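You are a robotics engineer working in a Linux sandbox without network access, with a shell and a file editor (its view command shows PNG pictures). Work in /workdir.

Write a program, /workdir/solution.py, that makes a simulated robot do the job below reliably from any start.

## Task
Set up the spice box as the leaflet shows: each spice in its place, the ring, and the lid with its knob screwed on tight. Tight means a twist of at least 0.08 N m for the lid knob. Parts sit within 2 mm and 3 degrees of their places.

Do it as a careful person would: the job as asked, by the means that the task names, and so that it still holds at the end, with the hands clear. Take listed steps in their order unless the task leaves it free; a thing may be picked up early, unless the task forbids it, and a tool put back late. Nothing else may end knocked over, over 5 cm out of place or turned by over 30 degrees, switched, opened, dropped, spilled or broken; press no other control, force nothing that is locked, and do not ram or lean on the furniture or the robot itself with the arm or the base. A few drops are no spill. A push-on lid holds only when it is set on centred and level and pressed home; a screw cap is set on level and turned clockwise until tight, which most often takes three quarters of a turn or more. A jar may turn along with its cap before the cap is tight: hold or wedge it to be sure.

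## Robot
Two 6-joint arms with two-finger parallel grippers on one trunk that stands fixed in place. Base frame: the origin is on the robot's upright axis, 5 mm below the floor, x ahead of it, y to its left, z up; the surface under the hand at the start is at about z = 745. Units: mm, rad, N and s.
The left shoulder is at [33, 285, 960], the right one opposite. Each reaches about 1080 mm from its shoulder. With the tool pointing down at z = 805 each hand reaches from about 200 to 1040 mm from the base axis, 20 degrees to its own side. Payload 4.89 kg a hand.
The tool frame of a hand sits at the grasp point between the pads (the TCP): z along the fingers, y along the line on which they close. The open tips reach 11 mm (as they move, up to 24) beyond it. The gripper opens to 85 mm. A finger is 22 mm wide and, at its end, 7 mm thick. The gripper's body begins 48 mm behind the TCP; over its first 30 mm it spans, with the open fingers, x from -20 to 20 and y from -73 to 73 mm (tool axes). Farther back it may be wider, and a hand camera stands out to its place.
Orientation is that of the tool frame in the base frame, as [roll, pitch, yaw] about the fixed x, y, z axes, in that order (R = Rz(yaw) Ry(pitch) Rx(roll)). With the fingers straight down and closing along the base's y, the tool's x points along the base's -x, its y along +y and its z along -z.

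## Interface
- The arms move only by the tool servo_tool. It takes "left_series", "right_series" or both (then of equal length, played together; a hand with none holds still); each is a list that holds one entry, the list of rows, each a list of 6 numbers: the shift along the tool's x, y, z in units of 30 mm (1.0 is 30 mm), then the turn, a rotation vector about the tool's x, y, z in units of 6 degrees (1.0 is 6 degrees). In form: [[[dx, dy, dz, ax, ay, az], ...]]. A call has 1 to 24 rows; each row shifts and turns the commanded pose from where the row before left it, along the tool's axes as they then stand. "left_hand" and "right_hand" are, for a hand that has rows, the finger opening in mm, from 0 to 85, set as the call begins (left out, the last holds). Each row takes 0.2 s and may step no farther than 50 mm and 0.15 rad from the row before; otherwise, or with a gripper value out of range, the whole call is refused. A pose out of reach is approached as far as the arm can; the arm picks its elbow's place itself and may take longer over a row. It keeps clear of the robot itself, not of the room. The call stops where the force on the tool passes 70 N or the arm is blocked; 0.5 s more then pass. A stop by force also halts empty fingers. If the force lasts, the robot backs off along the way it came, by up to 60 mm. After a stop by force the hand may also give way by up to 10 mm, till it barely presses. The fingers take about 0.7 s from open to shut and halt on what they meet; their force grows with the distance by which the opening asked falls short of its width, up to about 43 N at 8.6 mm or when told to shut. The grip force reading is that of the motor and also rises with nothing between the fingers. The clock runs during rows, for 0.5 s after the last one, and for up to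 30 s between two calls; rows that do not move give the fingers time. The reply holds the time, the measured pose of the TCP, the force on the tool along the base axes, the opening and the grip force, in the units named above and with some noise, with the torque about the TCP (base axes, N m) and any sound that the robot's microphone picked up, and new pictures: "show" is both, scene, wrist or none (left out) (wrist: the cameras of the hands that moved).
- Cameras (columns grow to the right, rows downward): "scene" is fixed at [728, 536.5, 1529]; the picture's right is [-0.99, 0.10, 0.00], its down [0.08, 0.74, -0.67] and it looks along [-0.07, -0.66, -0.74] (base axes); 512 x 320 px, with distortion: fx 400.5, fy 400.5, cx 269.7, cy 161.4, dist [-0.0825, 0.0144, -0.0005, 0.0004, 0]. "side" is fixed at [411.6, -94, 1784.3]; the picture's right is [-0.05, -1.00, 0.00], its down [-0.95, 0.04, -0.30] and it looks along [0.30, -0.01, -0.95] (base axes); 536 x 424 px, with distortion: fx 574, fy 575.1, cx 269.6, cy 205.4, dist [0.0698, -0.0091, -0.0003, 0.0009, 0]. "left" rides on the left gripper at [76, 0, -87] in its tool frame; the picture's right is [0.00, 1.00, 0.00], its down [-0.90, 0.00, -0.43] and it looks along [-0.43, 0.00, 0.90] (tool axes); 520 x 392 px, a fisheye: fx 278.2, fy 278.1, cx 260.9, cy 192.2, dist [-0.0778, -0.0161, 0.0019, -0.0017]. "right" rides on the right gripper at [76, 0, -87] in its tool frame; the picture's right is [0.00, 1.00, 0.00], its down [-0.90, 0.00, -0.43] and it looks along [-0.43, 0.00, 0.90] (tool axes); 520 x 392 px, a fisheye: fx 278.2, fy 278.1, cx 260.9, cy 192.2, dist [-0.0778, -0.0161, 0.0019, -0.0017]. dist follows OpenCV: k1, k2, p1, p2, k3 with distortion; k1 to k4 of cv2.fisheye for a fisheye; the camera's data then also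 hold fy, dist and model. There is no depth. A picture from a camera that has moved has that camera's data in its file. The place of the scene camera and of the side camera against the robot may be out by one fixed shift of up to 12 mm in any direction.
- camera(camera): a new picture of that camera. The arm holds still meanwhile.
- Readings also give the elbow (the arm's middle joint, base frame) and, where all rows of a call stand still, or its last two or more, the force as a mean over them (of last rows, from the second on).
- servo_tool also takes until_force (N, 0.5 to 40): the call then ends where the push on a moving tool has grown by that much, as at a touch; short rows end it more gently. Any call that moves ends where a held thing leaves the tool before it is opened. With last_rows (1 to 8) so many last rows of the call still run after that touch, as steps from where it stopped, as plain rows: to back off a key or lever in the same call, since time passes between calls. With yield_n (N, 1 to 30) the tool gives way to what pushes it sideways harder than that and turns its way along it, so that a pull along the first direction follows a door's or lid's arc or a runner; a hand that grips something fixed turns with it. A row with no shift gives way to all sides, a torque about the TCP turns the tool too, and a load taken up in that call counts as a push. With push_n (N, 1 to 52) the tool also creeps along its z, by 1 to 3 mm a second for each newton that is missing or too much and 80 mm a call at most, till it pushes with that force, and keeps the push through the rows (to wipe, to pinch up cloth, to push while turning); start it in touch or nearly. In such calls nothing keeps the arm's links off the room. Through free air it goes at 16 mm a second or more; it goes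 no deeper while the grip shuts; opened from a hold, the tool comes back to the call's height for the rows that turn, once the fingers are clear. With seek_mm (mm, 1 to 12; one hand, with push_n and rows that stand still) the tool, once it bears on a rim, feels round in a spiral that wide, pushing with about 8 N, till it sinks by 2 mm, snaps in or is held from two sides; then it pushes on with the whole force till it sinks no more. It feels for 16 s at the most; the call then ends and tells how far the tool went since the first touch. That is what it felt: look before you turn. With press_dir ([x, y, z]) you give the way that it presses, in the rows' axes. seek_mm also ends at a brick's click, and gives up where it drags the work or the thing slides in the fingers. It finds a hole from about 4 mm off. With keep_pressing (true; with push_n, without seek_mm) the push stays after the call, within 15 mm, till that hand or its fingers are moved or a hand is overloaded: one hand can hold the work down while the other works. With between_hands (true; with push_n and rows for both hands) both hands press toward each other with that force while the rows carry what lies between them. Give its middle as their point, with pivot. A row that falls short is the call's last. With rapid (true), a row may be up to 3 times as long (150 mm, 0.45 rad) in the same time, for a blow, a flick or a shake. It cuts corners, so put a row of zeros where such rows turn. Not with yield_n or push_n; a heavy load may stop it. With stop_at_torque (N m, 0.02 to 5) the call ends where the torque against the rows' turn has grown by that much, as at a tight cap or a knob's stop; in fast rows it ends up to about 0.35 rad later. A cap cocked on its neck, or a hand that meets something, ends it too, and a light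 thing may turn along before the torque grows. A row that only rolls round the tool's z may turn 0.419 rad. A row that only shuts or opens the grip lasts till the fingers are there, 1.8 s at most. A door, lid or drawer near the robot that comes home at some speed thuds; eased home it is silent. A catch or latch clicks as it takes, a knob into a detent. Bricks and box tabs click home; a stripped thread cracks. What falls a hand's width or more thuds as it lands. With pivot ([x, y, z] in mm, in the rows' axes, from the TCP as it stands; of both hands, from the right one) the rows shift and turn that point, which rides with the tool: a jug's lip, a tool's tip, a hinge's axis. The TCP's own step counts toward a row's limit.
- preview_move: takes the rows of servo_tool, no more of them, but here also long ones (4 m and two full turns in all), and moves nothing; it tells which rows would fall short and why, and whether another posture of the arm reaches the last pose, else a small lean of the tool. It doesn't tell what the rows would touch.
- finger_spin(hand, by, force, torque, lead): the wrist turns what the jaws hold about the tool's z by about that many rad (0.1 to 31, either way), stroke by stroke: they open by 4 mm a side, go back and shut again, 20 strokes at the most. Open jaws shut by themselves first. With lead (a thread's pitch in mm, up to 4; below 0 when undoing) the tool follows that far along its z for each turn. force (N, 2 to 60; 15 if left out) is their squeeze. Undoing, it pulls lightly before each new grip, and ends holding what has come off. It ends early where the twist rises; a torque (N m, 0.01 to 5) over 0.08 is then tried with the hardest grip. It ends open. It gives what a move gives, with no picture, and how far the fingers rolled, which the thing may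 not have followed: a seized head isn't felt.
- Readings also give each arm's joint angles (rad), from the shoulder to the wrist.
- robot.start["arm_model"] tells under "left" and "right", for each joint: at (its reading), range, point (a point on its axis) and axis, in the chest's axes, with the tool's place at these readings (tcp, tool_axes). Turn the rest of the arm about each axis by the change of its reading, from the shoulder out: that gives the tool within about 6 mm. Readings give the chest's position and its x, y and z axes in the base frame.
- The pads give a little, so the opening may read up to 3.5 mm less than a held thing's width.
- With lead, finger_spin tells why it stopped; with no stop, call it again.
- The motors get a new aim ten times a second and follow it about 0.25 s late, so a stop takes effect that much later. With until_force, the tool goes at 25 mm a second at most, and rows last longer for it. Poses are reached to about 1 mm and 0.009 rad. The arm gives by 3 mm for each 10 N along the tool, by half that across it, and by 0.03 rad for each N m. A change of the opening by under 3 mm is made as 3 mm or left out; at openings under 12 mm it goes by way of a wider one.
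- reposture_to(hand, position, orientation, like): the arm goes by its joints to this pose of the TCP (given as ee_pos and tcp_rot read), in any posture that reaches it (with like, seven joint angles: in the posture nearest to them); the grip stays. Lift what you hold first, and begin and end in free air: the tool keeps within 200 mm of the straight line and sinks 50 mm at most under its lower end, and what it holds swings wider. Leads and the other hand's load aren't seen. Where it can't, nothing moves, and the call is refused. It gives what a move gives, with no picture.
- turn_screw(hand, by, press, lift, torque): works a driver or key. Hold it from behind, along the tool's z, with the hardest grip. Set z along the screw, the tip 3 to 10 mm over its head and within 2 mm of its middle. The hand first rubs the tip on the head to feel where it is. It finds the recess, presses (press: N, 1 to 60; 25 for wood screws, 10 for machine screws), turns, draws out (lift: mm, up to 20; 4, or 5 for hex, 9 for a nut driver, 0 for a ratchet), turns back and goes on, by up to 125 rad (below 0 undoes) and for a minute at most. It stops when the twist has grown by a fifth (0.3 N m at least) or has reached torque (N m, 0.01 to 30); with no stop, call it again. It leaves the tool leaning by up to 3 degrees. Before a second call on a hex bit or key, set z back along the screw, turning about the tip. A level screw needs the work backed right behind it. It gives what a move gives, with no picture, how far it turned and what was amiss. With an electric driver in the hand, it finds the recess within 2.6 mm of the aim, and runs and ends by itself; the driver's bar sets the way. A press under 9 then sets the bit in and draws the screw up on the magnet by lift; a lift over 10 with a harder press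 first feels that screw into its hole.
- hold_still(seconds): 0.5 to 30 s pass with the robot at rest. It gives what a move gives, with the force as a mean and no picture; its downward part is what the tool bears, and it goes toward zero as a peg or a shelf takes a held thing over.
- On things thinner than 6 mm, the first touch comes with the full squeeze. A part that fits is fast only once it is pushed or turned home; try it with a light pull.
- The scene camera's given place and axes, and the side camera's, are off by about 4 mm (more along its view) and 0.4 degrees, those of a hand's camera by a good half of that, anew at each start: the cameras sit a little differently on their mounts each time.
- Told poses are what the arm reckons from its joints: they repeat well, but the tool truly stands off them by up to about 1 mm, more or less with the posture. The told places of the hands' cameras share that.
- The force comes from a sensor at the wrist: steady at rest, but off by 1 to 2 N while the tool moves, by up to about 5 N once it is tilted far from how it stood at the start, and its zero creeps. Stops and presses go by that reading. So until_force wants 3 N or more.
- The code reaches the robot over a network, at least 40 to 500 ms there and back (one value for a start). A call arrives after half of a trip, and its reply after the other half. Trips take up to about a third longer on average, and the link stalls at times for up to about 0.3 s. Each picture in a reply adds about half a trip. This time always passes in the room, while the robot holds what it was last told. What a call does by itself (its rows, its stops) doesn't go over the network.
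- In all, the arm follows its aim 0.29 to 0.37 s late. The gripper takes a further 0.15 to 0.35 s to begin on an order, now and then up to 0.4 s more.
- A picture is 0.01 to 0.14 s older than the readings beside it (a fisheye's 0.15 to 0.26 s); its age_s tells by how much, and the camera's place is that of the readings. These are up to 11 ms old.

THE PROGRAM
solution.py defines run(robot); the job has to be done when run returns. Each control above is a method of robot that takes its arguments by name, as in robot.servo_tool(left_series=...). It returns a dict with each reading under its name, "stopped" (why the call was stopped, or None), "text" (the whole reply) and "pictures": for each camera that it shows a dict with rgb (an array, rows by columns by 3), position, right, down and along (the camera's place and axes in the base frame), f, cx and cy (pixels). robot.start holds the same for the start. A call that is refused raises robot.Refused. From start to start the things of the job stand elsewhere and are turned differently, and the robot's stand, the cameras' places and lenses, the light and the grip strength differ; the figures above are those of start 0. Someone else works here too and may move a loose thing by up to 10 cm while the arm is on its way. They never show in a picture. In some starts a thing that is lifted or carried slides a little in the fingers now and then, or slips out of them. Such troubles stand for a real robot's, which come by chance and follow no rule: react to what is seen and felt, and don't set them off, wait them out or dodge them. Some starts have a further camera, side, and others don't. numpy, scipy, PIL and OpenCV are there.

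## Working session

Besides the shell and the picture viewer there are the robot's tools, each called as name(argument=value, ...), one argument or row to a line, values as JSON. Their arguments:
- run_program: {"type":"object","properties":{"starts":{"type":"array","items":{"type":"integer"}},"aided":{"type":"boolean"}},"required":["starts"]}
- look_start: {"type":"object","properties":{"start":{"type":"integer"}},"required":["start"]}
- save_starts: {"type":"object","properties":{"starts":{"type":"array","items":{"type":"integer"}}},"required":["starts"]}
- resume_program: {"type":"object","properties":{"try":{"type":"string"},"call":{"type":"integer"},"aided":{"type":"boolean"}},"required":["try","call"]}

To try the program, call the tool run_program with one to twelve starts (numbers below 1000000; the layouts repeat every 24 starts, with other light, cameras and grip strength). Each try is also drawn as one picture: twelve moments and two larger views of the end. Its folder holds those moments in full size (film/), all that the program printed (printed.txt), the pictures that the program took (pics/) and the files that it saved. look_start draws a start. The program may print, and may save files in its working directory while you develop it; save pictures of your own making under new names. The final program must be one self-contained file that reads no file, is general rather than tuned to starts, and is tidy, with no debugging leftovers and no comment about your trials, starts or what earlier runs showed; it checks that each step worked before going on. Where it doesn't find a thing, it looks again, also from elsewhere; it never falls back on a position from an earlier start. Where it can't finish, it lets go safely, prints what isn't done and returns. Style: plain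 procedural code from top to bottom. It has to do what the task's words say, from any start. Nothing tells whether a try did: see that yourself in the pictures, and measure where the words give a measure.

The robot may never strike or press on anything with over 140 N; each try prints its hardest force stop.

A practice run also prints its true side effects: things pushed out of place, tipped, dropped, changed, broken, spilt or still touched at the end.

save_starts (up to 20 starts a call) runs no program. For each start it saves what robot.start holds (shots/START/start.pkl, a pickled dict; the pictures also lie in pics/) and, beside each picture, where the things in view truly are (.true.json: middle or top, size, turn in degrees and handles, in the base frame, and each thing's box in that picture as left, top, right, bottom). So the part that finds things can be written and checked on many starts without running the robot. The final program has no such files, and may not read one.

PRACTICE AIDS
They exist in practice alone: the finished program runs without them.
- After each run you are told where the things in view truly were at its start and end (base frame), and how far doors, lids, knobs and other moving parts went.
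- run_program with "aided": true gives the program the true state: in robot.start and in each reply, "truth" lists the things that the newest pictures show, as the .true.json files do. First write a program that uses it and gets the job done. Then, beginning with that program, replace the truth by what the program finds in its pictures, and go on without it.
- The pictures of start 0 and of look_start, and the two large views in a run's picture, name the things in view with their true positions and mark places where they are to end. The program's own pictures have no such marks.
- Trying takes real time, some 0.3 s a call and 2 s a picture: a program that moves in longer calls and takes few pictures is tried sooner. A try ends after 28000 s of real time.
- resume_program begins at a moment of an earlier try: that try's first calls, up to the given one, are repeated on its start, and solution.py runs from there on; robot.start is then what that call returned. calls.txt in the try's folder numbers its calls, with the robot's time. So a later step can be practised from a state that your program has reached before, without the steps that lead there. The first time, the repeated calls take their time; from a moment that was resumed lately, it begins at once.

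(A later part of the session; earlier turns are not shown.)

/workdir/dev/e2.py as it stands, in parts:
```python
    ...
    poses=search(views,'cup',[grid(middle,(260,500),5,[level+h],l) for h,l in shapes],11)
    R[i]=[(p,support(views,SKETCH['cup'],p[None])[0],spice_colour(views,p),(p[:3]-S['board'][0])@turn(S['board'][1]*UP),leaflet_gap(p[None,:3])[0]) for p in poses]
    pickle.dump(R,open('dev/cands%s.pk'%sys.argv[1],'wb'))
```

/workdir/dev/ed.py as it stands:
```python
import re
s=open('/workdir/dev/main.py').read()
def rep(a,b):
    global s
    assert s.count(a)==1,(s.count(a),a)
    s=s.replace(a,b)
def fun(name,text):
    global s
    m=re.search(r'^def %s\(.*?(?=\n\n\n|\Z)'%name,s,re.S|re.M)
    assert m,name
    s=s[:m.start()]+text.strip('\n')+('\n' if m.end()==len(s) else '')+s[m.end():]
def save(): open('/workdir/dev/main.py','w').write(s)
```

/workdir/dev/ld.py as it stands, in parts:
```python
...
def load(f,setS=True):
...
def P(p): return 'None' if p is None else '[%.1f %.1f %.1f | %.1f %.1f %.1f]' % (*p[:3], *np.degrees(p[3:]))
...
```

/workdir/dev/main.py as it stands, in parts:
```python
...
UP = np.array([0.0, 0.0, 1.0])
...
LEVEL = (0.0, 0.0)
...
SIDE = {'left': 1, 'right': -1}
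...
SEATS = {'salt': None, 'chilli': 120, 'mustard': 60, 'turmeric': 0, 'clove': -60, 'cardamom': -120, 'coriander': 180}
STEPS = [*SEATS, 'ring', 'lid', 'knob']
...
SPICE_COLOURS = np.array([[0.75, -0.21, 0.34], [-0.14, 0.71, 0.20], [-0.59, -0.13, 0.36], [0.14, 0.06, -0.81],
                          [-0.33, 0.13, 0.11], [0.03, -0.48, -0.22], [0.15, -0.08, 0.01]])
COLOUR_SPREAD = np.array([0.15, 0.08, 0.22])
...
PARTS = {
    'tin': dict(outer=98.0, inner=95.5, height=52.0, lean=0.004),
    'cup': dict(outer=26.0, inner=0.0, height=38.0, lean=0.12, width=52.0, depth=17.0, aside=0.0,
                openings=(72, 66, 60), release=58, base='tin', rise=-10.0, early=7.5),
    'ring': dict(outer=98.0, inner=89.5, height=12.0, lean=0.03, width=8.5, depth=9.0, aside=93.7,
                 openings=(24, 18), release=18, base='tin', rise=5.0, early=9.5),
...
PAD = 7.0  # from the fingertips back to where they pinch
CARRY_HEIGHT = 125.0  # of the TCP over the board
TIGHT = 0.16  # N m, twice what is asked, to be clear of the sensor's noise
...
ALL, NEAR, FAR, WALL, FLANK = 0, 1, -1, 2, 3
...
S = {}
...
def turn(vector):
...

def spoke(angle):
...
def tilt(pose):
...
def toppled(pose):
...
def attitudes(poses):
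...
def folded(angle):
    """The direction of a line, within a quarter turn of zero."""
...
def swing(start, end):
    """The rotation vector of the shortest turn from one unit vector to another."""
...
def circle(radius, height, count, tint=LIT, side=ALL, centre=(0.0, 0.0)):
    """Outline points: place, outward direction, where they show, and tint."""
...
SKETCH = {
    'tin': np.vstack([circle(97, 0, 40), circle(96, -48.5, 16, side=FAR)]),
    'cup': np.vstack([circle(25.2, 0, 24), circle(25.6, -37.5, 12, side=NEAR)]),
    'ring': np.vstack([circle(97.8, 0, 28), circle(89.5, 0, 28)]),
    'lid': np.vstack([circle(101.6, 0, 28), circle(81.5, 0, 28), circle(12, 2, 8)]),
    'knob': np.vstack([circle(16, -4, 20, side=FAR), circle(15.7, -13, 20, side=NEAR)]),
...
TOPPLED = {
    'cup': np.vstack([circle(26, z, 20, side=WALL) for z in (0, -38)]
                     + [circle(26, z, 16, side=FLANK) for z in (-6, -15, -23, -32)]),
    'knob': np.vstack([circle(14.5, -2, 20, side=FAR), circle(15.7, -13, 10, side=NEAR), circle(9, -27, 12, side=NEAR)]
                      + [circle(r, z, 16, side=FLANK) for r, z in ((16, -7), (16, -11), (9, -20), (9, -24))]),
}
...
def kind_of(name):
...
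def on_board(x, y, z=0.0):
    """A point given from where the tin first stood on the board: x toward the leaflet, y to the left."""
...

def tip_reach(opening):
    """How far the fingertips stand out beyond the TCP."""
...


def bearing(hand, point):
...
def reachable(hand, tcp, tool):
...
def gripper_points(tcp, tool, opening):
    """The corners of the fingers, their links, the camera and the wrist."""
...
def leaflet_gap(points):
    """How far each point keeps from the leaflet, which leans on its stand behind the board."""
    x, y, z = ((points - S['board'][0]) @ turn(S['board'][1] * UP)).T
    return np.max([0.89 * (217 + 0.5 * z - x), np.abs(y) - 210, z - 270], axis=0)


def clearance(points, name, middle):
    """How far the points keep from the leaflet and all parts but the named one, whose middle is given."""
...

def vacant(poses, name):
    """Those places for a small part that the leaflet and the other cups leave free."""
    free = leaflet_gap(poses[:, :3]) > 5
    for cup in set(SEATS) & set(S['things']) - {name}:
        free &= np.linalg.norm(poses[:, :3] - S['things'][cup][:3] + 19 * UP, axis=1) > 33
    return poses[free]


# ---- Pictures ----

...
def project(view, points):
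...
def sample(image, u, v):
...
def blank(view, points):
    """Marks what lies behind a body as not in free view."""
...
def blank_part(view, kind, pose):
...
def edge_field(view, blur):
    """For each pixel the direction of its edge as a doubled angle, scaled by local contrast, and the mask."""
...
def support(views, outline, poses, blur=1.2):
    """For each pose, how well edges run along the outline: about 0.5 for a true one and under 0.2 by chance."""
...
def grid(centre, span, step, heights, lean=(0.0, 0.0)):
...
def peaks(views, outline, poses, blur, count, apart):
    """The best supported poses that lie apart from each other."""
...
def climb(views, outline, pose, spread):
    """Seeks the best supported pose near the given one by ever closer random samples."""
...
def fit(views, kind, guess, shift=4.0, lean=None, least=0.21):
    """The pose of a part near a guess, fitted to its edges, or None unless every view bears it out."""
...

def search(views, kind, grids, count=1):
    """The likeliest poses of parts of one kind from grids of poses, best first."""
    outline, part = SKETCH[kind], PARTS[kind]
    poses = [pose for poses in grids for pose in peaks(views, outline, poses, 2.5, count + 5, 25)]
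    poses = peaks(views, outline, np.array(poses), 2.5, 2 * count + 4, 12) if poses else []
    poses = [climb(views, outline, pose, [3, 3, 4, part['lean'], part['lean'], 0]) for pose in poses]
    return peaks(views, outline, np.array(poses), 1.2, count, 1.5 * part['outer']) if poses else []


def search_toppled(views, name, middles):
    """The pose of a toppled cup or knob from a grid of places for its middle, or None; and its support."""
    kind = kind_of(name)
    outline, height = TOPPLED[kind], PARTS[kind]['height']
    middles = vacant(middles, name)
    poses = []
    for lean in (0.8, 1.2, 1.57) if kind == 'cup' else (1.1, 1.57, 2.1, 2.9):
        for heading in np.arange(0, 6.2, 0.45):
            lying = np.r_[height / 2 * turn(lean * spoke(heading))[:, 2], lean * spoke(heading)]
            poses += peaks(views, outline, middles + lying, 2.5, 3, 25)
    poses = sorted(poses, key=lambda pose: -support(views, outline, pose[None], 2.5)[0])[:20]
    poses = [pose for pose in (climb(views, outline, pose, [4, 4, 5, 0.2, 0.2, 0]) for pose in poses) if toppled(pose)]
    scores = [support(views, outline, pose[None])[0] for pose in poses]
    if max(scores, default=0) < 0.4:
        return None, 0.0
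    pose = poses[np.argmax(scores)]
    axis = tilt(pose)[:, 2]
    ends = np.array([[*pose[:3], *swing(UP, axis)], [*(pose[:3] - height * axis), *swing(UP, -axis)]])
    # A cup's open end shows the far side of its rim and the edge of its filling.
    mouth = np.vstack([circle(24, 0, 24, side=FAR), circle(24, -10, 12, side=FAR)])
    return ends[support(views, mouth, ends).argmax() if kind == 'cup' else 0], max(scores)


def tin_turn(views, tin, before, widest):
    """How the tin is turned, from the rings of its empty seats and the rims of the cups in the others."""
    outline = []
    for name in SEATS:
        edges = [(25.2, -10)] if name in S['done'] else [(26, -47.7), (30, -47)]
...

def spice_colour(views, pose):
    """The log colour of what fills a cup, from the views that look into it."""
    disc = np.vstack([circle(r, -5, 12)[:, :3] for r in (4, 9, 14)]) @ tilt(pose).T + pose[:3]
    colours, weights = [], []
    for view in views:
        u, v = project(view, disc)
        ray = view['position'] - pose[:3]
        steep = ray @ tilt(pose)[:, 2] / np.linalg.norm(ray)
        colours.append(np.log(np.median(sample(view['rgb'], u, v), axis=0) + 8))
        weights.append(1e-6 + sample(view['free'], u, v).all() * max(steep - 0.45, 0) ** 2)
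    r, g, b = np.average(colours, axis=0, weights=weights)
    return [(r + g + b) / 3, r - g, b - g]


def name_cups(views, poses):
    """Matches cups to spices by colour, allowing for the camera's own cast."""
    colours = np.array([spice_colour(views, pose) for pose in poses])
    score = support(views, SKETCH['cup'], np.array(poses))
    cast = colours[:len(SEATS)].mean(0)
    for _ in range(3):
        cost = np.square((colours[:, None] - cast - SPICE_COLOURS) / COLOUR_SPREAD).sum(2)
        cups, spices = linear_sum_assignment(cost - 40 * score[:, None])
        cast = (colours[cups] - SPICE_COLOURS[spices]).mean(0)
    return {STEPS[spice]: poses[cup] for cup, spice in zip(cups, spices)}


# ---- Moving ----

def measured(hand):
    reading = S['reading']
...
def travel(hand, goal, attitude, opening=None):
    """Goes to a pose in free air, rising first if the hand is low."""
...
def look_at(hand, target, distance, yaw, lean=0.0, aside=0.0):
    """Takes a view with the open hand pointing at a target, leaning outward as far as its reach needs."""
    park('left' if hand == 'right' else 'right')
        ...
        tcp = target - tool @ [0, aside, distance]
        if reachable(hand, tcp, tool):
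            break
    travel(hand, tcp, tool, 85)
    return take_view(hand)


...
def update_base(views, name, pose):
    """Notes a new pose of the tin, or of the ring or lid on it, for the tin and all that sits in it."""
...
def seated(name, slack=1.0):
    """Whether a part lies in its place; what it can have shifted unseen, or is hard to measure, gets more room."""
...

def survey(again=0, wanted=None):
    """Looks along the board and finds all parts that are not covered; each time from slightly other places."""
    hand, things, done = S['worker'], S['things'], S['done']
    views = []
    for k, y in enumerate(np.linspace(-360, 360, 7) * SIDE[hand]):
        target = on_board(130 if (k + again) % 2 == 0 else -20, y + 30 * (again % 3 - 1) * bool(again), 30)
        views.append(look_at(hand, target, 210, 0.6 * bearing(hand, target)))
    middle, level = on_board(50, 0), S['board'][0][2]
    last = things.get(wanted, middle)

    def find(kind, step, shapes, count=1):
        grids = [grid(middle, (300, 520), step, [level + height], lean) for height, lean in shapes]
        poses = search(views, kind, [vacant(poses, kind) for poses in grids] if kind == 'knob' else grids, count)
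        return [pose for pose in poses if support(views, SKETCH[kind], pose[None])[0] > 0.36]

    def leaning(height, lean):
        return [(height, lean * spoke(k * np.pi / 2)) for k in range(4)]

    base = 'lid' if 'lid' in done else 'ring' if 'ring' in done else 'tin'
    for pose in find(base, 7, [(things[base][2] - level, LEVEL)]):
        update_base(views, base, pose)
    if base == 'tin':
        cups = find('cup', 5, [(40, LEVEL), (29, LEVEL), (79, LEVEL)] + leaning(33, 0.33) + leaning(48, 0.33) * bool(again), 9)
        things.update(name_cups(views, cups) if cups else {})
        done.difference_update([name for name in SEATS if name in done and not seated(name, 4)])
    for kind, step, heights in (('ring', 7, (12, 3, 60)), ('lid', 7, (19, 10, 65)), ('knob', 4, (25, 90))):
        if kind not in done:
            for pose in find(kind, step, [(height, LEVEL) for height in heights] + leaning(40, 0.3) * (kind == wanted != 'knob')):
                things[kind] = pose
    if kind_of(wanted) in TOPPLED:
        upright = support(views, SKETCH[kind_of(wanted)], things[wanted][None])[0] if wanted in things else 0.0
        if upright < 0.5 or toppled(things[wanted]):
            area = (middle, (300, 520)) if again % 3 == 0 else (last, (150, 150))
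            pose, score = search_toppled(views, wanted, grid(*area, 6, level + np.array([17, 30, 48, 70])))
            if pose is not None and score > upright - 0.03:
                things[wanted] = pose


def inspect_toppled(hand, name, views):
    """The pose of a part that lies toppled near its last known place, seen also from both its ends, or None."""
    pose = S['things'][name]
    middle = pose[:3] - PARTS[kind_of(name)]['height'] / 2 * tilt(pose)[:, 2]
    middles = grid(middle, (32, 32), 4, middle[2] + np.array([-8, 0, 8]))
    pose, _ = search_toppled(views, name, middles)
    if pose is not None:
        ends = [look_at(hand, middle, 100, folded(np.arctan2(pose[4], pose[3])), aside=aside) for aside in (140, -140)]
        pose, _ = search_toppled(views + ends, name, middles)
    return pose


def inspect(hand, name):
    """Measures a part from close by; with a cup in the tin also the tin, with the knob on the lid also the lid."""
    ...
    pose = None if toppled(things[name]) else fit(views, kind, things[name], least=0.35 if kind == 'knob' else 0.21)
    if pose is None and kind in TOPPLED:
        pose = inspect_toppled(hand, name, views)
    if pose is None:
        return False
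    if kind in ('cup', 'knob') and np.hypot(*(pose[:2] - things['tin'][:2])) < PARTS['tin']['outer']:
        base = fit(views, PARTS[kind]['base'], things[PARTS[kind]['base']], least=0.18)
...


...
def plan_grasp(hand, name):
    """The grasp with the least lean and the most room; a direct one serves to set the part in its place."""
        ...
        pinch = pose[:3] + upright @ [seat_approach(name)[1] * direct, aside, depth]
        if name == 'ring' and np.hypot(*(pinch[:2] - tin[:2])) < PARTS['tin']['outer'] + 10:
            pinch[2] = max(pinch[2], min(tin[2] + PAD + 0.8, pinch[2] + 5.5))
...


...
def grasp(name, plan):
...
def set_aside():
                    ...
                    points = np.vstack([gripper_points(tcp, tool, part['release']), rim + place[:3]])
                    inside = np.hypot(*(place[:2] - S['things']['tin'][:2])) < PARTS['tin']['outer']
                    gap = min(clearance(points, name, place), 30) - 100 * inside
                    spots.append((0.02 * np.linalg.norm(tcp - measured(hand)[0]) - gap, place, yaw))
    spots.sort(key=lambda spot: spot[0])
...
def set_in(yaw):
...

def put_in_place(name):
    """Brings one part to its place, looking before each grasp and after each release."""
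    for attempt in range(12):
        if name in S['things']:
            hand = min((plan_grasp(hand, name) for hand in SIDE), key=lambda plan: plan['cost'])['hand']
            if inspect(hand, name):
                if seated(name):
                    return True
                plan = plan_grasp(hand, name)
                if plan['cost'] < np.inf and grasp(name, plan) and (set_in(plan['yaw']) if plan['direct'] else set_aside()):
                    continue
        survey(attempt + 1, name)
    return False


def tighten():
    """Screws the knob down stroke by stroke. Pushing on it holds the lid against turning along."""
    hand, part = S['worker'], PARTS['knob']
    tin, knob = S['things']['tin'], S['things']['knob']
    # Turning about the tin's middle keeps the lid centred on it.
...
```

View /workdir/dev/a.png

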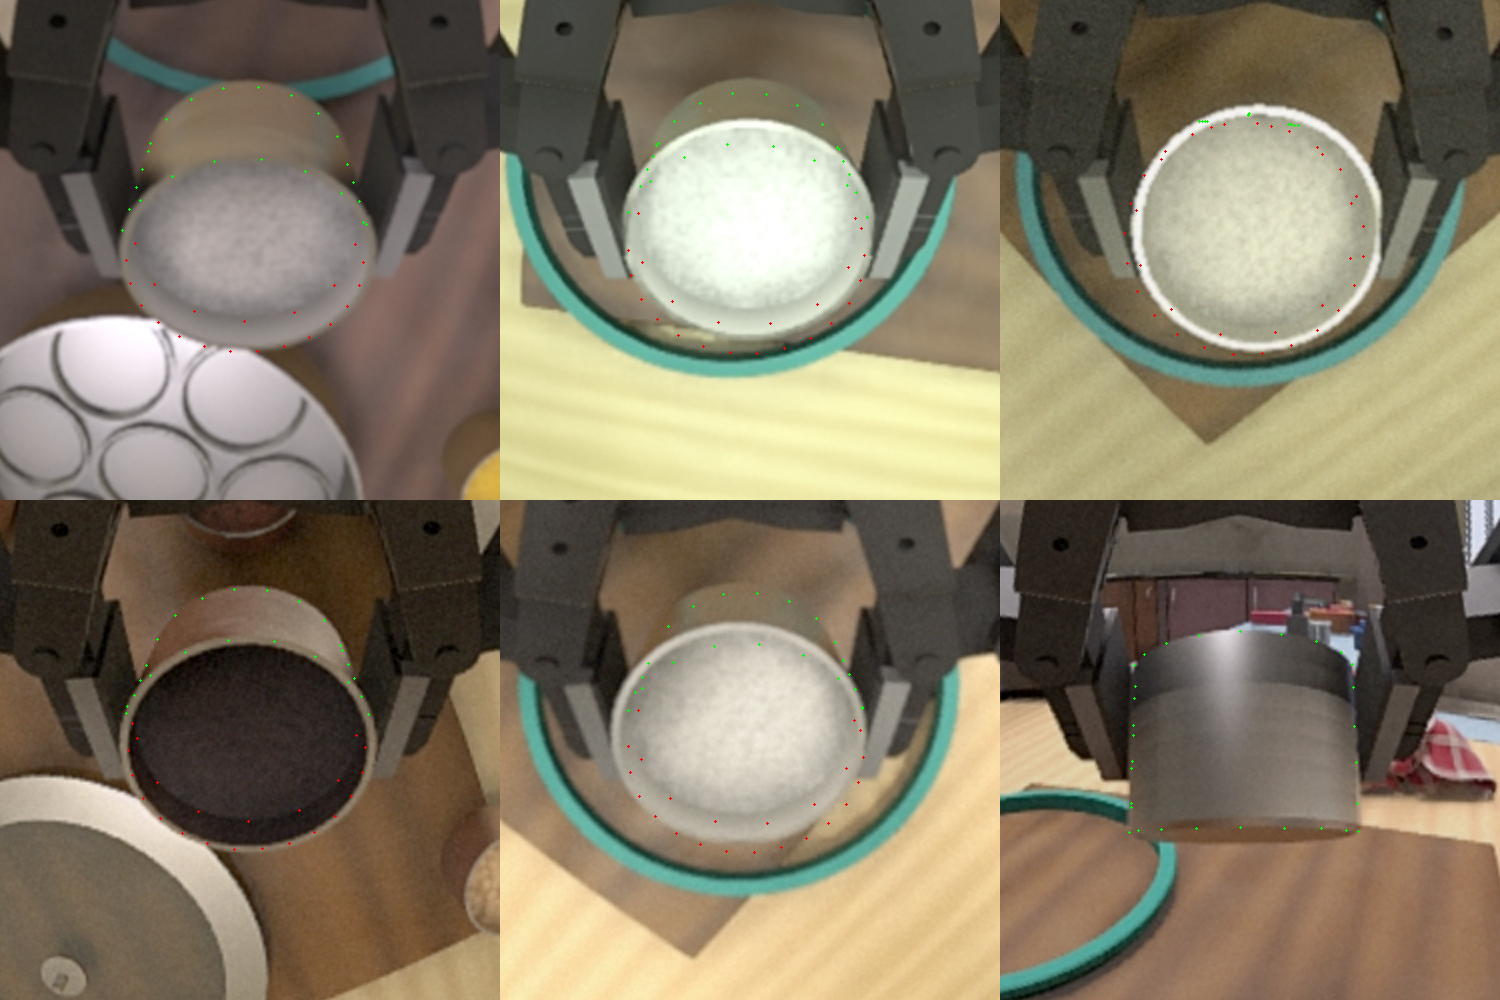

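```bash
cd /workdir && cat > dev/p1.py <<'EOF'
from ed import *
import ed
fun('vacant','''
def vacant(poses, name):
    """Those places for a cup or the knob that are by the board and clear of the leaflet and the other cups."""
    x, y, _ = board_coordinates(poses[:, :3])
    free = (np.abs(x - 60) < 240) & (np.abs(y) < 430) & (leaflet_gap(poses[:, :3]) > 13)
    for cup in set(SEATS) & set(S['things']) - {name} if name in STEPS else ():
        free &= np.linalg.norm(poses[:, :3] - S['things'][cup][:3] + 19 * UP, axis=1) > 33
    return poses[free]
''')
rep('''def tip_reach(opening):''','''def board_coordinates(points):
    return ((points - S['board'][0]) @ turn(S['board'][1] * UP)).T


def over_tin(poses, margin=0.0):
    return np.linalg.norm(poses[..., :2] - S['things']['tin'][:2], axis=-1) < PARTS['tin']['outer'] + margin


def tip_reach(opening):''')
rep("x, y, z = ((points - S['board'][0]) @ turn(S['board'][1] * UP)).T","x, y, z = board_coordinates(points)")
rep("if name == 'ring' and np.hypot(*(pinch[:2] - tin[:2])) < PARTS['tin']['outer'] + 10:","if name == 'ring' and over_tin(pinch, 10):")
rep("""                    inside = np.hypot(*(place[:2] - S['things']['tin'][:2])) < PARTS['tin']['outer']
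                    gap = min(clearance(points, name, place), 30) - 100 * inside
""","""                    gap = min(clearance(points, name, place), 30) - 100 * over_tin(place)
""")
fun('search_toppled','''
def search_toppled(views, name, middles):
    """The pose of a fallen cup or knob, lying any way up, from a grid of places for its middle, or None."""
    kind = kind_of(name)
    outline, height = TOPPLED[kind], PARTS[kind]['height']
    views = [dict(view, free=view['free'].copy(), edges={}) for view in views]
    for view, other in product(views, {'tin', *SEATS} & set(S['things']) - {name}):
        blank_part(view, kind_of(other), S['things'][other])
    middles = vacant(middles, name)
    poses = []
    for lean, heading in product((0.3, 0.8, 1.2, 1.57) if kind == 'cup' else (0.3, 1.1, 1.57, 2.1, 2.9), np.arange(0, 6.2, 0.45)):
        lying = np.r_[height / 2 * turn(lean * spoke(heading))[:, 2], lean * spoke(heading)]
        poses += peaks(views, outline, middles + lying, 2.5, 3, 25)
    poses = sorted(poses, key=lambda pose: -support(views, outline, pose[None], 2.5)[0])[:20]
    poses = [climb(views, outline, pose, [4, 4, 5, 0.2, 0.2, 0]) for pose in poses]
    scores = [support(views, outline, pose[None])[0] for pose in poses]
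    S['dbg'] = sorted(zip(scores, map(tuple, poses)))[::-1]
    if max(scores, default=0) < 0.38:
        return None
    pose = poses[np.argmax(scores)]
    axis = tilt(pose)[:, 2]
    ends = np.array([[*pose[:3], *swing(UP, axis)], [*(pose[:3] - height * axis), *swing(UP, -axis)]])
    # A cup's open end shows the far side of its rim and the edge of its filling.
    mouth = np.vstack([circle(24, 0, 24, side=FAR), circle(24, -10, 12, side=FAR)])
    S['dbg2'] = support(views, mouth, ends)
    return ends[support(views, mouth, ends).argmax() if kind == 'cup' else 0]
''')
fun('spice_colour','''
def spice_colour(views, pose):
    """The log colour of what fills a cup, mostly from the views that look steeply into it."""
    disc = np.vstack([circle(r, -5, 12)[:, :3] for r in (4, 9, 14)]) @ tilt(pose).T + pose[:3]
    colours, weights = [], []
    for view in views:
        u, v = project(view, disc)
        free = sample(view['free'], u, v)[:, 0] > 0
        ray = view['position'] - pose[:3]
        colours.append(np.log(np.median(sample(view['rgb'], u, v)[free | ~free.any()], axis=0) + 8))
        weights.append(1e-9 + free.mean() ** 2 * max(ray @ tilt(pose)[:, 2] / np.linalg.norm(ray) - 0.45, 0) ** 2)
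    r, g, b = np.average(colours, axis=0, weights=weights)
    return [(r + g + b) / 3, r - g, b - g]
''')
fun('name_cups','''
def name_cups(views, poses):
    """Matches cups to spices by colour, allowing for the camera's own cast, and by where each last stood."""
    colours = np.array([spice_colour(views, pose) for pose in poses])
    score = support(views, SKETCH['cup'], poses)
    stayed = np.transpose([np.linalg.norm((poses - S['things'].get(name, np.inf))[:, :3], axis=1) < 15 for name in SEATS])
    cast = S.get('cast', colours[:len(SEATS)].mean(0))
    for _ in range(3):
        cost = np.square((colours[:, None] - cast - SPICE_COLOURS) / COLOUR_SPREAD).sum(2)
        gain = np.maximum(200 * (score[:, None] - 0.38) + 12 * stayed - cost, 0)
        pairs = [pair for pair in zip(*linear_sum_assignment(-gain)) if gain[pair] > 0]
        if len(pairs) > 4:
            cast = S['cast'] = np.mean([colours[cup] - SPICE_COLOURS[spice] for cup, spice in pairs], axis=0)
    return {STEPS[spice]: poses[cup] for cup, spice in pairs}
''')
rep("""        if reachable(hand, tcp, tool):
            break
    travel(hand, tcp, tool, 85)""","""        if reachable(hand, tcp, tool):
            break
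    while S['board'] and leaflet_gap(gripper_points(tcp, tool, 85)).min() < 20:
        tcp = tcp + [-9, 0, 4]
    travel(hand, tcp, tool, 85)""")
fun('survey','''
def survey(again=0, wanted=None):
    """Looks along the board, each time from slightly other places; notes and gives the parts that stand in view."""
    hand, things, done = S['worker'], S['things'], S['done']
    views = []
    for k, y in enumerate(np.linspace(-360, 360, 7) * SIDE[hand]):
        target = on_board(130 if (k + again) % 2 == 0 else -20, y + 30 * (again % 3 - 1) * bool(again), 30)
        views.append(look_at(hand, target, 210, 0.6 * bearing(hand, target)))
    level = S['board'][0][2]

    def possible(poses, kind):
        # The empty seats in the tin look like cups that stand too low.
        return vacant(poses[poses[:, 2] > level + np.where(over_tin(poses) & (kind == 'cup'), 35, 8)], kind) if kind in TOPPLED else poses

    def find(kind, step, shapes, least, count=1):
        grids = [possible(grid(on_board(60, 0), (300, 480), step, [level + height], lean), kind) for height, lean in shapes]
        poses = [pose for pose in search(views, kind, grids, count) if support(views, SKETCH[kind], pose[None])[0] > least]
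        return possible(np.reshape(poses, (-1, 6)), kind)

    def leaning(height, lean):
        return [(height, lean * spoke(k * np.pi / 2)) for k in range(4)]

    found = {}
    base = 'lid' if 'lid' in done else 'ring' if 'ring' in done else 'tin'
    for pose in find(base, 7, [(things[base][2] - level, LEVEL)], 0.36):
        update_base(views, base, pose)
    if base == 'tin':
        cups = find('cup', 5, [(40, LEVEL), (29, LEVEL), (79, LEVEL)] + leaning(33, 0.33) + leaning(48, 0.33) * bool(again), 0.34, 9)
        found = name_cups(views, cups) if len(cups) else {}
        things.update(found)
        done.difference_update([name for name in found if not seated(name, 4)])
    for kind, step, heights, least in (('ring', 7, (12, 3, 60), 0.36), ('lid', 7, (19, 10, 65), 0.36), ('knob', 4, (25, 90), 0.43)):
        shapes = [(height, LEVEL) for height in heights] + leaning(40, 0.3) * (kind == wanted != 'knob')
        for pose in find(kind, step, shapes, least) if kind not in done else ():
            things[kind] = found[kind] = pose
    return views, found


def look_for(name, last, again):
    """Seeks a part that has gone: upright anywhere, or else toppled, ever farther from where it last was."""
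    views, found = survey(again, name)
    if kind_of(name) in TOPPLED and (name not in found or again % 2 == 0):
        span = min(60 * 2 ** (again - 1), 600)
        pose = search_toppled(views, name, grid(last, (span, span), 6, S['board'][0][2] + FALLEN_HEIGHTS))
        if pose is not None or name not in found:
            S['things'][name] = last if pose is None else pose
''')
rep("CARRY_HEIGHT = 125.0","FALLEN_HEIGHTS = np.array([17, 29, 42, 56, 70])  # of a small part's middle over the board\nCARRY_HEIGHT = 125.0")
fun('inspect_toppled','''
def inspect_toppled(hand, name, views):
    """The pose of a part that has fallen near its last known place, seen also from the sides and its ends, or None."""
    kind, pose = kind_of(name), S['things'][name]
    views = views + [look_at(hand, pose[:3], 120, 0.5 * bearing(hand, pose) + roll, aside=aside) for roll, aside in ((0.9, -80), (-0.9, 80))]
    pose = search_toppled(views, name, grid(pose, (70, 70), 4, S['board'][0][2] + FALLEN_HEIGHTS))
    if pose is not None and toppled(pose):
        middle = pose[:3] - PARTS[kind]['height'] / 2 * tilt(pose)[:, 2]
        ends = [look_at(hand, middle, 100, folded(np.arctan2(pose[4], pose[3])), aside=aside) for aside in (140, -140)]
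        pose = search_toppled(views + ends, name, grid(middle, (16, 16), 4, middle[2] + np.array([-8, 0, 8])))
    return pose if pose is None or toppled(pose) else fit(views[:2], kind, pose * [1, 1, 1, kind == 'cup', kind == 'cup', 0])
''')
rep("def inspect(hand, name):","def inspect(hand, name, fallen=False):")
rep("    if pose is None and kind in TOPPLED:\n","    if pose is None and fallen and kind in TOPPLED:\n")
rep("if kind in ('cup', 'knob') and np.hypot(*(pose[:2] - things['tin'][:2])) < PARTS['tin']['outer']:","if kind in ('cup', 'knob') and over_tin(pose):")
fun('put_in_place','''
def put_in_place(name):
    """Brings one part to its place, looking before each grasp and after each release."""
    searches, last = 0, None
    for _ in range(16):
        if name in S['things']:
            hand = min((plan_grasp(hand, name) for hand in SIDE), key=lambda plan: plan['cost'])['hand']
            if inspect(hand, name, searches > 0):
                if seated(name):
                    return True
                searches, plan = 0, plan_grasp(hand, name)
                if plan['cost'] < np.inf and grasp(name, plan) and (set_in(plan['yaw']) if plan['direct'] else set_aside()):
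                    continue
        if searches == 0:
            last = S['things'].get(name, np.r_[on_board(150, 0, 35), 0, 0, 0])
        searches += 1
        look_for(name, last, searches)
    return False
''')
save()
EOF
cd dev && python p1.py && cd .. && cat > dev/e6.py <<'EOF'
import sys,glob,re; sys.path.insert(0,'/workdir/dev')
from ld import *
TN={'spice tin':'tin','sealing ring':'ring','glazed lid':'lid','lid knob':'knob'}
C=[]
for d in sorted(glob.glob('runs/014_*')):
    cur=None
    for l in open(d+'/log.txt'):
        m=re.search(r"inspect \('(\w+)', '(\w+)'\)",l)
        if m: cur=[d,m.group(2),[],0]
        m=re.search(r' pic (\d+) ',l)
        if m and cur: cur[2].append(int(m.group(1)))
        if 'search_toppled' in l and cur: cur[3]+=1
        if 'inspect ->' in l:
            if cur[3]==2: C.append(cur)
            cur=None
for d,name,pics,_ in C[int(sys.argv[1])::2]:
    views=[load('%s/v%03d.pkl'%(d,n)) for n in pics[-4:]]
    truth={k:t for v in views for k,t in v['truth'].items()}
    g=S['things'][name]; T={'tin':S['things']['tin']}; near=None
    for k,t in truth.items():
        if k.endswith(' cup'):
            if t['tilt']<25: T[k[:-4]]=np.r_[t['centre'][:2],t['foot_top_z'][1],0,0,0]
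            if (t['tilt']>=25 or k[:-4]==name) and np.hypot(*(g[:2]-t['centre'][:2]))<70: near=t
    S['things']=T; S['dbg2']=None
    p=search_toppled(views,name,grid(g,(70,70),4,S['board'][0][2]+FALLEN_HEIGHTS))
    mid=lambda p:np.array(p[:3])-19*tilt(p)[:,2]
    ok=lambda p: near is not None and np.linalg.norm(mid(p)-near['centre'])<14
    print(d[5:],name,pics[-4],P(p),near and (near['centre'],near['tilt']),'true %.2f false %.2f'%(max([s for s,q in S['dbg'] if ok(q)],default=0),max([s for s,q in S['dbg'] if not ok(q)],default=0)),S['dbg2'],p is not None and '%.0f'%np.degrees(np.hypot(*p[3:5])),flush=True)
EOF
export OMP_NUM_THREADS=1 OPENBLAS_NUM_THREADS=1; python dev/e6.py 0 > dev/o1.txt & time python dev/e6.py 1 > dev/o2.txt; wait; sort dev/o1.txt dev/o2.txt
```

```text
014_start34 salt 43 [646.6 -34.7 773.0 | 3.0 1.6 -0.0] ([712.0, -35.0, 780.0], 90) true 0.48 false 0.48 [0.36 0.  ] 3
014_start51 coriander 188 None None true 0.00 false 0.36 None False
014_start51 coriander 208 None None true 0.00 false 0.00 None False
014_start51 salt 46 [626.5 -86.2 785.4 | 6.9 -17.1 0.0] ([698.0, -93.0, 777.0], 87) true 0.44 false 0.48 [0.1 0. ] 18
014_start51 salt 51 [661.1 124.9 784.6 | 0.4 -1.8 0.0] ([662.0, 125.0, 766.0], 0) true 0.56 false 0.46 [0.35 0.  ] 2
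014_start51 salt 57 [776.6 60.2 784.0 | 0.4 -1.0 0.0] ([777.0, 60.0, 766.0], 0) true 0.56 false 0.46 [0.27 0.  ] 1
014_start52 coriander 161 None None true 0.00 false 0.38 None False
014_start52 coriander 217 None None true 0.00 false 0.00 None False
014_start52 mustard 67 [843.5 -350.8 783.6 | 85.4 -21.3 0.0] ([848.0, -331.0, 784.0], 89) true 0.61 false 0.42 [0.26 0.03] 88
014_start52 salt 26 [656.3 -224.7 801.9 | -8.4 0.2 0.0] ([737.0, -170.0, 792.0], 71) true 0.00 false 0.46 [0.23 0.  ] 8
014_start54 coriander 102 None None true 0.00 false 0.30 None False
014_start54 coriander 113 [728.0 -141.9 784.4 | 5.6 8.2 -0.0] ([781.0, -143.0, 774.0], 89) true 0.52 false 0.55 [0.34 0.  ] 10
014_start54 coriander 118 None None true 0.00 false 0.23 None False
014_start54 coriander 142 [631.7 -136.3 789.3 | 7.0 63.7 -0.0] ([612.0, -133.0, 782.0], 108) true 0.39 false 0.35 [0.02 0.  ] 64
014_start54 salt 26 [683.0 -189.3 775.4 | -18.7 -27.3 0.0] ([714.0, -120.0, 786.0], 90) true 0.00 false 0.46 [0.26 0.  ] 33
real	0m47.502s
user	0m46.144s
sys	0m1.074s
```

```bash
cd /workdir && cat > dev/p2.py <<'EOF'
from ed import *
fun('vacant','''
def possible(poses, name):
    """Those poses of a cup or the knob that are by the board and not in the floor, the leaflet or another cup."""
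    part, axes = PARTS[kind_of(name)], attitudes(poses)[:, :, 2]
    middles = poses[:, :3] - part['height'] / 2 * axes
    x, y, z = board_coordinates(middles)
    lowest = z - part['height'] / 2 * np.abs(axes[:, 2]) - part['outer'] * np.hypot(axes[:, 0], axes[:, 1])
    free = (np.abs(x - 60) < 240) & (np.abs(y) < 430) & (lowest > np.where(over_tin(middles), -4, -19))
    for cup in set(SEATS) & set(S['things']) - {name} if name in STEPS else ():
        free &= np.linalg.norm(middles - S['things'][cup][:3] + 19 * UP, axis=1) > 33
    return poses[free & (leaflet_gap(middles) > 12)]
''')
rep("    middles = vacant(middles, name)\n","")
rep("(0.3, 0.8, 1.2, 1.57) if kind == 'cup' else (0.3, 1.1,","(0.8, 1.2, 1.57) if kind == 'cup' else (1.1,")
rep("peaks(views, outline, middles + lying, 2.5, 3, 25)","peaks(views, outline, possible(middles + lying, name), 2.5, 3, 25)")
rep("""    poses = [climb(views, outline, pose, [4, 4, 5, 0.2, 0.2, 0]) for pose in poses]
""","""    poses = np.reshape([climb(views, outline, pose, [4, 4, 5, 0.2, 0.2, 0]) for pose in poses], (-1, 6))
    poses = [pose for pose in possible(poses, name) if toppled(pose)]
""")
rep("""    def possible(poses, kind):
        # The empty seats in the tin look like cups that stand too low.
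        return vacant(poses[poses[:, 2] > level + np.where(over_tin(poses) & (kind == 'cup'), 35, 8)], kind) if kind in TOPPLED else poses

    def find(kind, step, shapes, least, count=1):
        grids = [possible(grid(on_board(60, 0), (300, 480), step, [level + height], lean), kind) for height, lean in shapes]
        poses = [pose for pose in search(views, kind, grids, count) if support(views, SKETCH[kind], pose[None])[0] > least]
        return possible(np.reshape(poses, (-1, 6)), kind)
""","""    def find(kind, step, shapes, least, count=1):
        grids = [grid(on_board(60, 0), (300, 480), step, [level + height], lean) for height, lean in shapes]
        return [pose for pose in search(views, kind, grids, count) if support(views, SKETCH[kind], pose[None])[0] > least]
""")
rep("found = name_cups(views, cups) if len(cups) else {}","found = name_cups(views, np.array(cups)) if cups else {}")
fun('search','''
def search(views, kind, grids, count=1):
    """The likeliest poses of parts of one kind from grids of poses, best first."""
    outline, part = SKETCH[kind], PARTS[kind]

    def best(poses, blur, count, apart):
        poses = np.reshape(poses, (-1, 6))
        return peaks(views, outline, possible(poses, kind) if kind in TOPPLED else poses, blur, count, apart)

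    poses = best([pose for poses in grids for pose in best(poses, 2.5, count + 5, 25)], 2.5, 2 * count + 4, 12)
    poses = [climb(views, outline, pose, [3, 3, 4, part['lean'], part['lean'], 0]) for pose in poses]
    return best(poses, 1.2, count, 1.5 * part['outer'])
''')
rep("""    if pose is not None and toppled(pose):
        middle""","""    if pose is not None:
        middle""")
rep("    return pose if pose is None or toppled(pose) else fit(views[:2], kind, pose * [1, 1, 1, kind == 'cup', kind == 'cup', 0])","    return pose")
rep('''    views = [dict(view, free=view['free'].copy(), edges={}) for view in views]
    for view, other in product(views, {'tin', *SEATS} & set(S['things']) - {name}):
        blank_part(view, kind_of(other), S['things'][other])
''','')
rep("The pose of a fallen cup or knob, lying any way up, from","The pose of a toppled cup or knob from")
save()
EOF
cd dev && python p2.py && cd .. && python - <<'EOF'
s=open('dev/e6.py').read()
a=s.index("    p=search_toppled")
s=s[:a]+'''    mid=lambda p:np.array(p[:3])-19*tilt(p)[:,2]
    ok=lambda p: near is not None and np.linalg.norm(mid(p)-near['centre'])<14
    line='%s %-9s %3d %-4s'%(d[-2:],name,pics[-4],near and near['tilt'])
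    for var in (0,1,2):
        V=[]
        for v in views:
            v=dict(v,free=v['free'].copy(),edges={}); V.append(v)
            for n,p in T.items():
                if n in SEATS and n!=name and var: blank(v,circle(26,0,24)[:,:3]+p[:3])
                if n=='tin' and var==2:
                    r=np.array([circle(rr,z,24)[:,:3] for rr in (98,95.5) for z in (0,-52)])+p[:3]
                    nr=((v['position']-r[0])*(r[0]-p[:3])).sum(1)>0
                    for j in range(24): blank(v,r[::1 if nr[j] else 2,[j-1,j]].reshape(-1,3))
        S['dbg2']=None
        p=search_toppled(V,name,grid(g,(70,70),4,S['board'][0][2]+FALLEN_HEIGHTS))
        line+=' | %.2f %.2f %s %s'%(max([s for s,q in S['dbg'] if ok(q)],default=0),max([s for s,q in S['dbg'] if not ok(q)],default=0),S['dbg2'],p is not None and '%.0f'%np.degrees(np.hypot(*p[3:5])))
    print(line,flush=True)
'''
open('dev/e6.py','w').write(s)
EOF
python -c "
import sys; sys.path.insert(0,'dev')
from main import *
print(attitudes(np.zeros((0,6))).shape)"
export OMP_NUM_THREADS=1 OPENBLAS_NUM_THREADS=1; python dev/e6.py 0 > dev/o1.txt & time python dev/e6.py 1 > dev/o2.txt; wait; sort dev/o1.txt dev/o2.txt
```

```text
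(0, 3, 3)
34 salt       43 90   | 0.46 0.31 [0.13 0.03] 89 | 0.46 0.30 [0.13 0.03] 89 | 0.50 0.29 [0.11 0.13] 90
51 coriander 188 None | 0.00 0.28 None False | 0.00 0.28 None False | 0.00 0.29 None False
51 coriander 208 None | 0.00 0.00 None False | 0.00 0.00 None False | 0.00 0.00 None False
51 salt       46 87   | 0.52 0.34 [0.27 0.02] 87 | 0.52 0.34 [0.27 0.02] 87 | 0.54 0.37 [0.26 0.04] 87
51 salt       51 0    | 0.43 0.42 [0.32 0.  ] 33 | 0.43 0.42 [0.32 0.  ] 33 | 0.43 0.42 [0.32 0.  ] 33
51 salt       57 0    | 0.25 0.42 [0.07 0.  ] 44 | 0.32 0.42 [0.07 0.  ] 44 | 0.32 0.42 [0.07 0.  ] 44
52 coriander 161 None | 0.00 0.35 None False | 0.00 0.35 None False | 0.00 0.35 None False
52 coriander 217 None | 0.00 0.00 None False | 0.00 0.00 None False | 0.00 0.00 None False
52 mustard    67 89   | 0.62 0.38 [0.29 0.03] 88 | 0.62 0.42 [0.29 0.04] 88 | 0.62 0.42 [0.29 0.04] 88
52 salt       26 71   | 0.47 0.31 [0.   0.25] 71 | 0.47 0.33 [0.   0.25] 71 | 0.47 0.32 [0.   0.24] 71
54 coriander 102 None | 0.00 0.30 None False | 0.00 0.30 None False | 0.00 0.30 None False
54 coriander 113 89   | 0.52 0.34 [ 0.19 -0.02] 87 | 0.52 0.34 [ 0.19 -0.02] 87 | 0.51 0.35 [ 0.19 -0.02] 88
54 coriander 118 None | 0.00 0.30 None False | 0.00 0.23 None False | 0.00 0.21 None False
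54 coriander 142 108  | 0.47 0.43 [0.01 0.  ] 70 | 0.00 0.49 [0.02 0.  ] 48 | 0.48 0.44 [0.07 0.  ] 69
54 salt       26 90   | 0.48 0.34 [0.22 0.21] 91 | 0.48 0.34 [0.22 0.21] 91 | 0.48 0.35 [0.2  0.16] 91
real	1m51.571s
user	1m48.870s
sys	0m2.070s
```

```bash
cd /workdir && cat > dev/e7.py <<'EOF'
import sys,glob,re; sys.path.insert(0,'/workdir/dev')
from ld import *
rows=[];D=[]
for d,n,c in (('34',43,(712,-35,780)),('51',46,(698,-93,777)),('52',26,(737,-170,792)),('54',26,(714,-120,786)),('54',142,(612,-133,782)),('54',113,(781,-143,774)),('52',67,(848,-331,784))):
    views=[load('runs/014_start%s/v%03d.pkl'%(d,n+k)) for k in range(4)]
    S['things']={'tin':S['things']['tin']}
    p=search_toppled(views,'salt',grid(c,(8,8),4,[c[2]]))
    D.append((d,n,p)); row=[]
    for v in views:
        u,w=project(v,np.array([c],float)); im=(255*(v['rgb']/255)**.75).astype(np.uint8)[...,::-1]
        row.append(cv2.resize(cv2.getRectSubPix(im,(110,110),(float(u[0]),float(w[0]))),None,fx=2,fy=2,interpolation=cv2.INTER_CUBIC)[::-1,::-1])
    rows.append(np.vstack(row[1:]))
cv2.imwrite('dev/a.png',np.hstack(rows)); pickle.dump(D,open('dev/ends.pk','wb'))
EOF
python dev/e7.py
```

```text
(no output)
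```

View /workdir/dev/a.png

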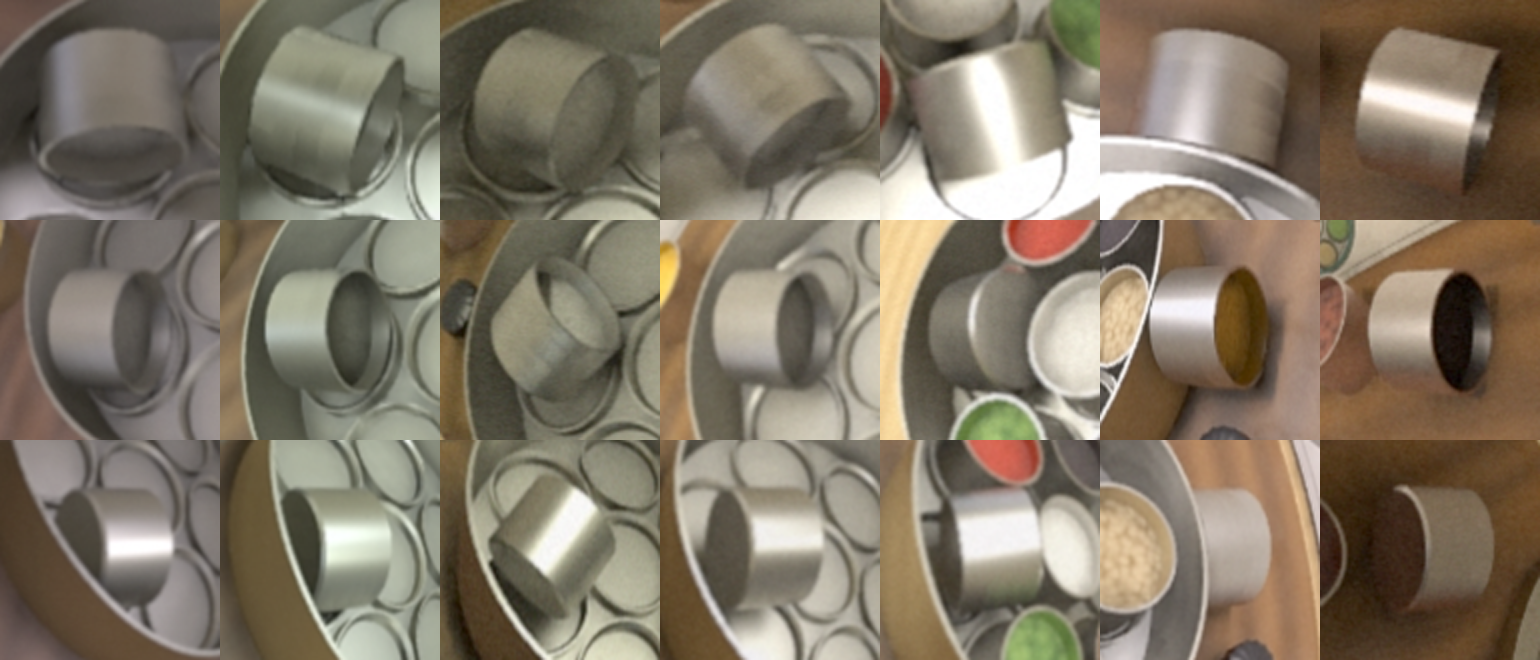

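```bash
cd /workdir && cat > dev/e8.py <<'EOF'
import sys,glob,re; sys.path.insert(0,'/workdir/dev')
from ld import *
def rough(view,pose):
    ax=tilt(pose)[:,2]; ray=view['position']-pose[:3]; st=ray@ax/np.linalg.norm(ray)
    disc=np.vstack([circle(r,0,2*r)[:,:3] for r in (3,6,9,12,15,18)])@tilt(pose).T+pose[:3]
    f=sample(edge_field(view,1.2),*project(view,disc))
    return st,np.hypot(f[:,0],f[:,1]).mean()
for d,n,p in pickle.load(open('dev/ends.pk','rb')):
    views=[load('runs/014_start%s/v%03d.pkl'%(d,n+k)) for k in range(4)]
    ax=tilt(p)[:,2]; ends=np.array([[*p[:3],*swing(UP,ax)],[*(p[:3]-38*ax),*swing(UP,-ax)]])
    print(d,n,P(p))
    for e in ends:
        print('    ',np.array([support(views,circle(24,z,36,side=FAR),e[None])[0] for z in range(-2,-17,-2)]),np.array([r for r in (rough(v,e) for v in views) if r[0]>.42]).ravel())
EOF
python dev/e8.py
```

```text
34 43 [693.7 -42.3 779.0 | 28.8 -83.9 0.0]
     [ 0.12 -0.   -0.01  0.03  0.1   0.12  0.06  0.07] [0.54 0.47]
     [ 0.09  0.03 -0.06 -0.09 -0.09 -0.08 -0.05  0.01] [0.47 0.44]
51 46 [685.9 -106.7 776.5 | 64.4 -59.0 0.0]
     [ 0.22  0.03 -0.02  0.05  0.19  0.13 -0.03 -0.07] [0.56 0.48]
     [ 0.01  0.01 -0.01 -0.02  0.04  0.14  0.15  0.12] [0.47 0.54]
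52 26 [720.6 -182.3 798.0 | 39.1 -58.9 0.0]
     [ 0.18  0.02 -0.02  0.    0.13  0.12  0.03  0.03] [0.63 0.33 0.51 0.3  0.48 0.42]
     [0. 0. 0. 0. 0. 0. 0. 0.] []
54 26 [735.1 -115.0 781.3 | -26.0 85.4 0.0]
     [ 0.28 -0.06 -0.21 -0.22 -0.19 -0.16 -0.14 -0.11] [0.43 0.28]
     [-0.01 -0.02  0.15  0.29  0.17 -0.01 -0.02 -0.02] [0.52 0.47]
54 142 [630.5 -134.8 787.6 | 5.9 69.6 -0.0]
     [0.07 0.05 0.05 0.04 0.03 0.04 0.07 0.14] [0.78 0.34]
     [0. 0. 0. 0. 0. 0. 0. 0.] []
54 113 [800.6 -142.3 773.8 | 2.9 87.2 -0.0]
     [ 0.4   0.29  0.04 -0.12 -0.1   0.02  0.01 -0.03] [0.52 0.32]
     [-0.03  0.02  0.03  0.04  0.08  0.12  0.06 -0.06] [0.47 0.47]
52 67 [843.7 -350.5 783.1 | 86.1 -20.7 0.0]
     [ 0.38  0.15 -0.03 -0.1   0.07  0.11 -0.01 -0.12] [0.54 0.48]
     [ 0.06 -0.   -0.05 -0.06 -0.04 -0.07 -0.07 -0.05] [0.5  0.25]
```

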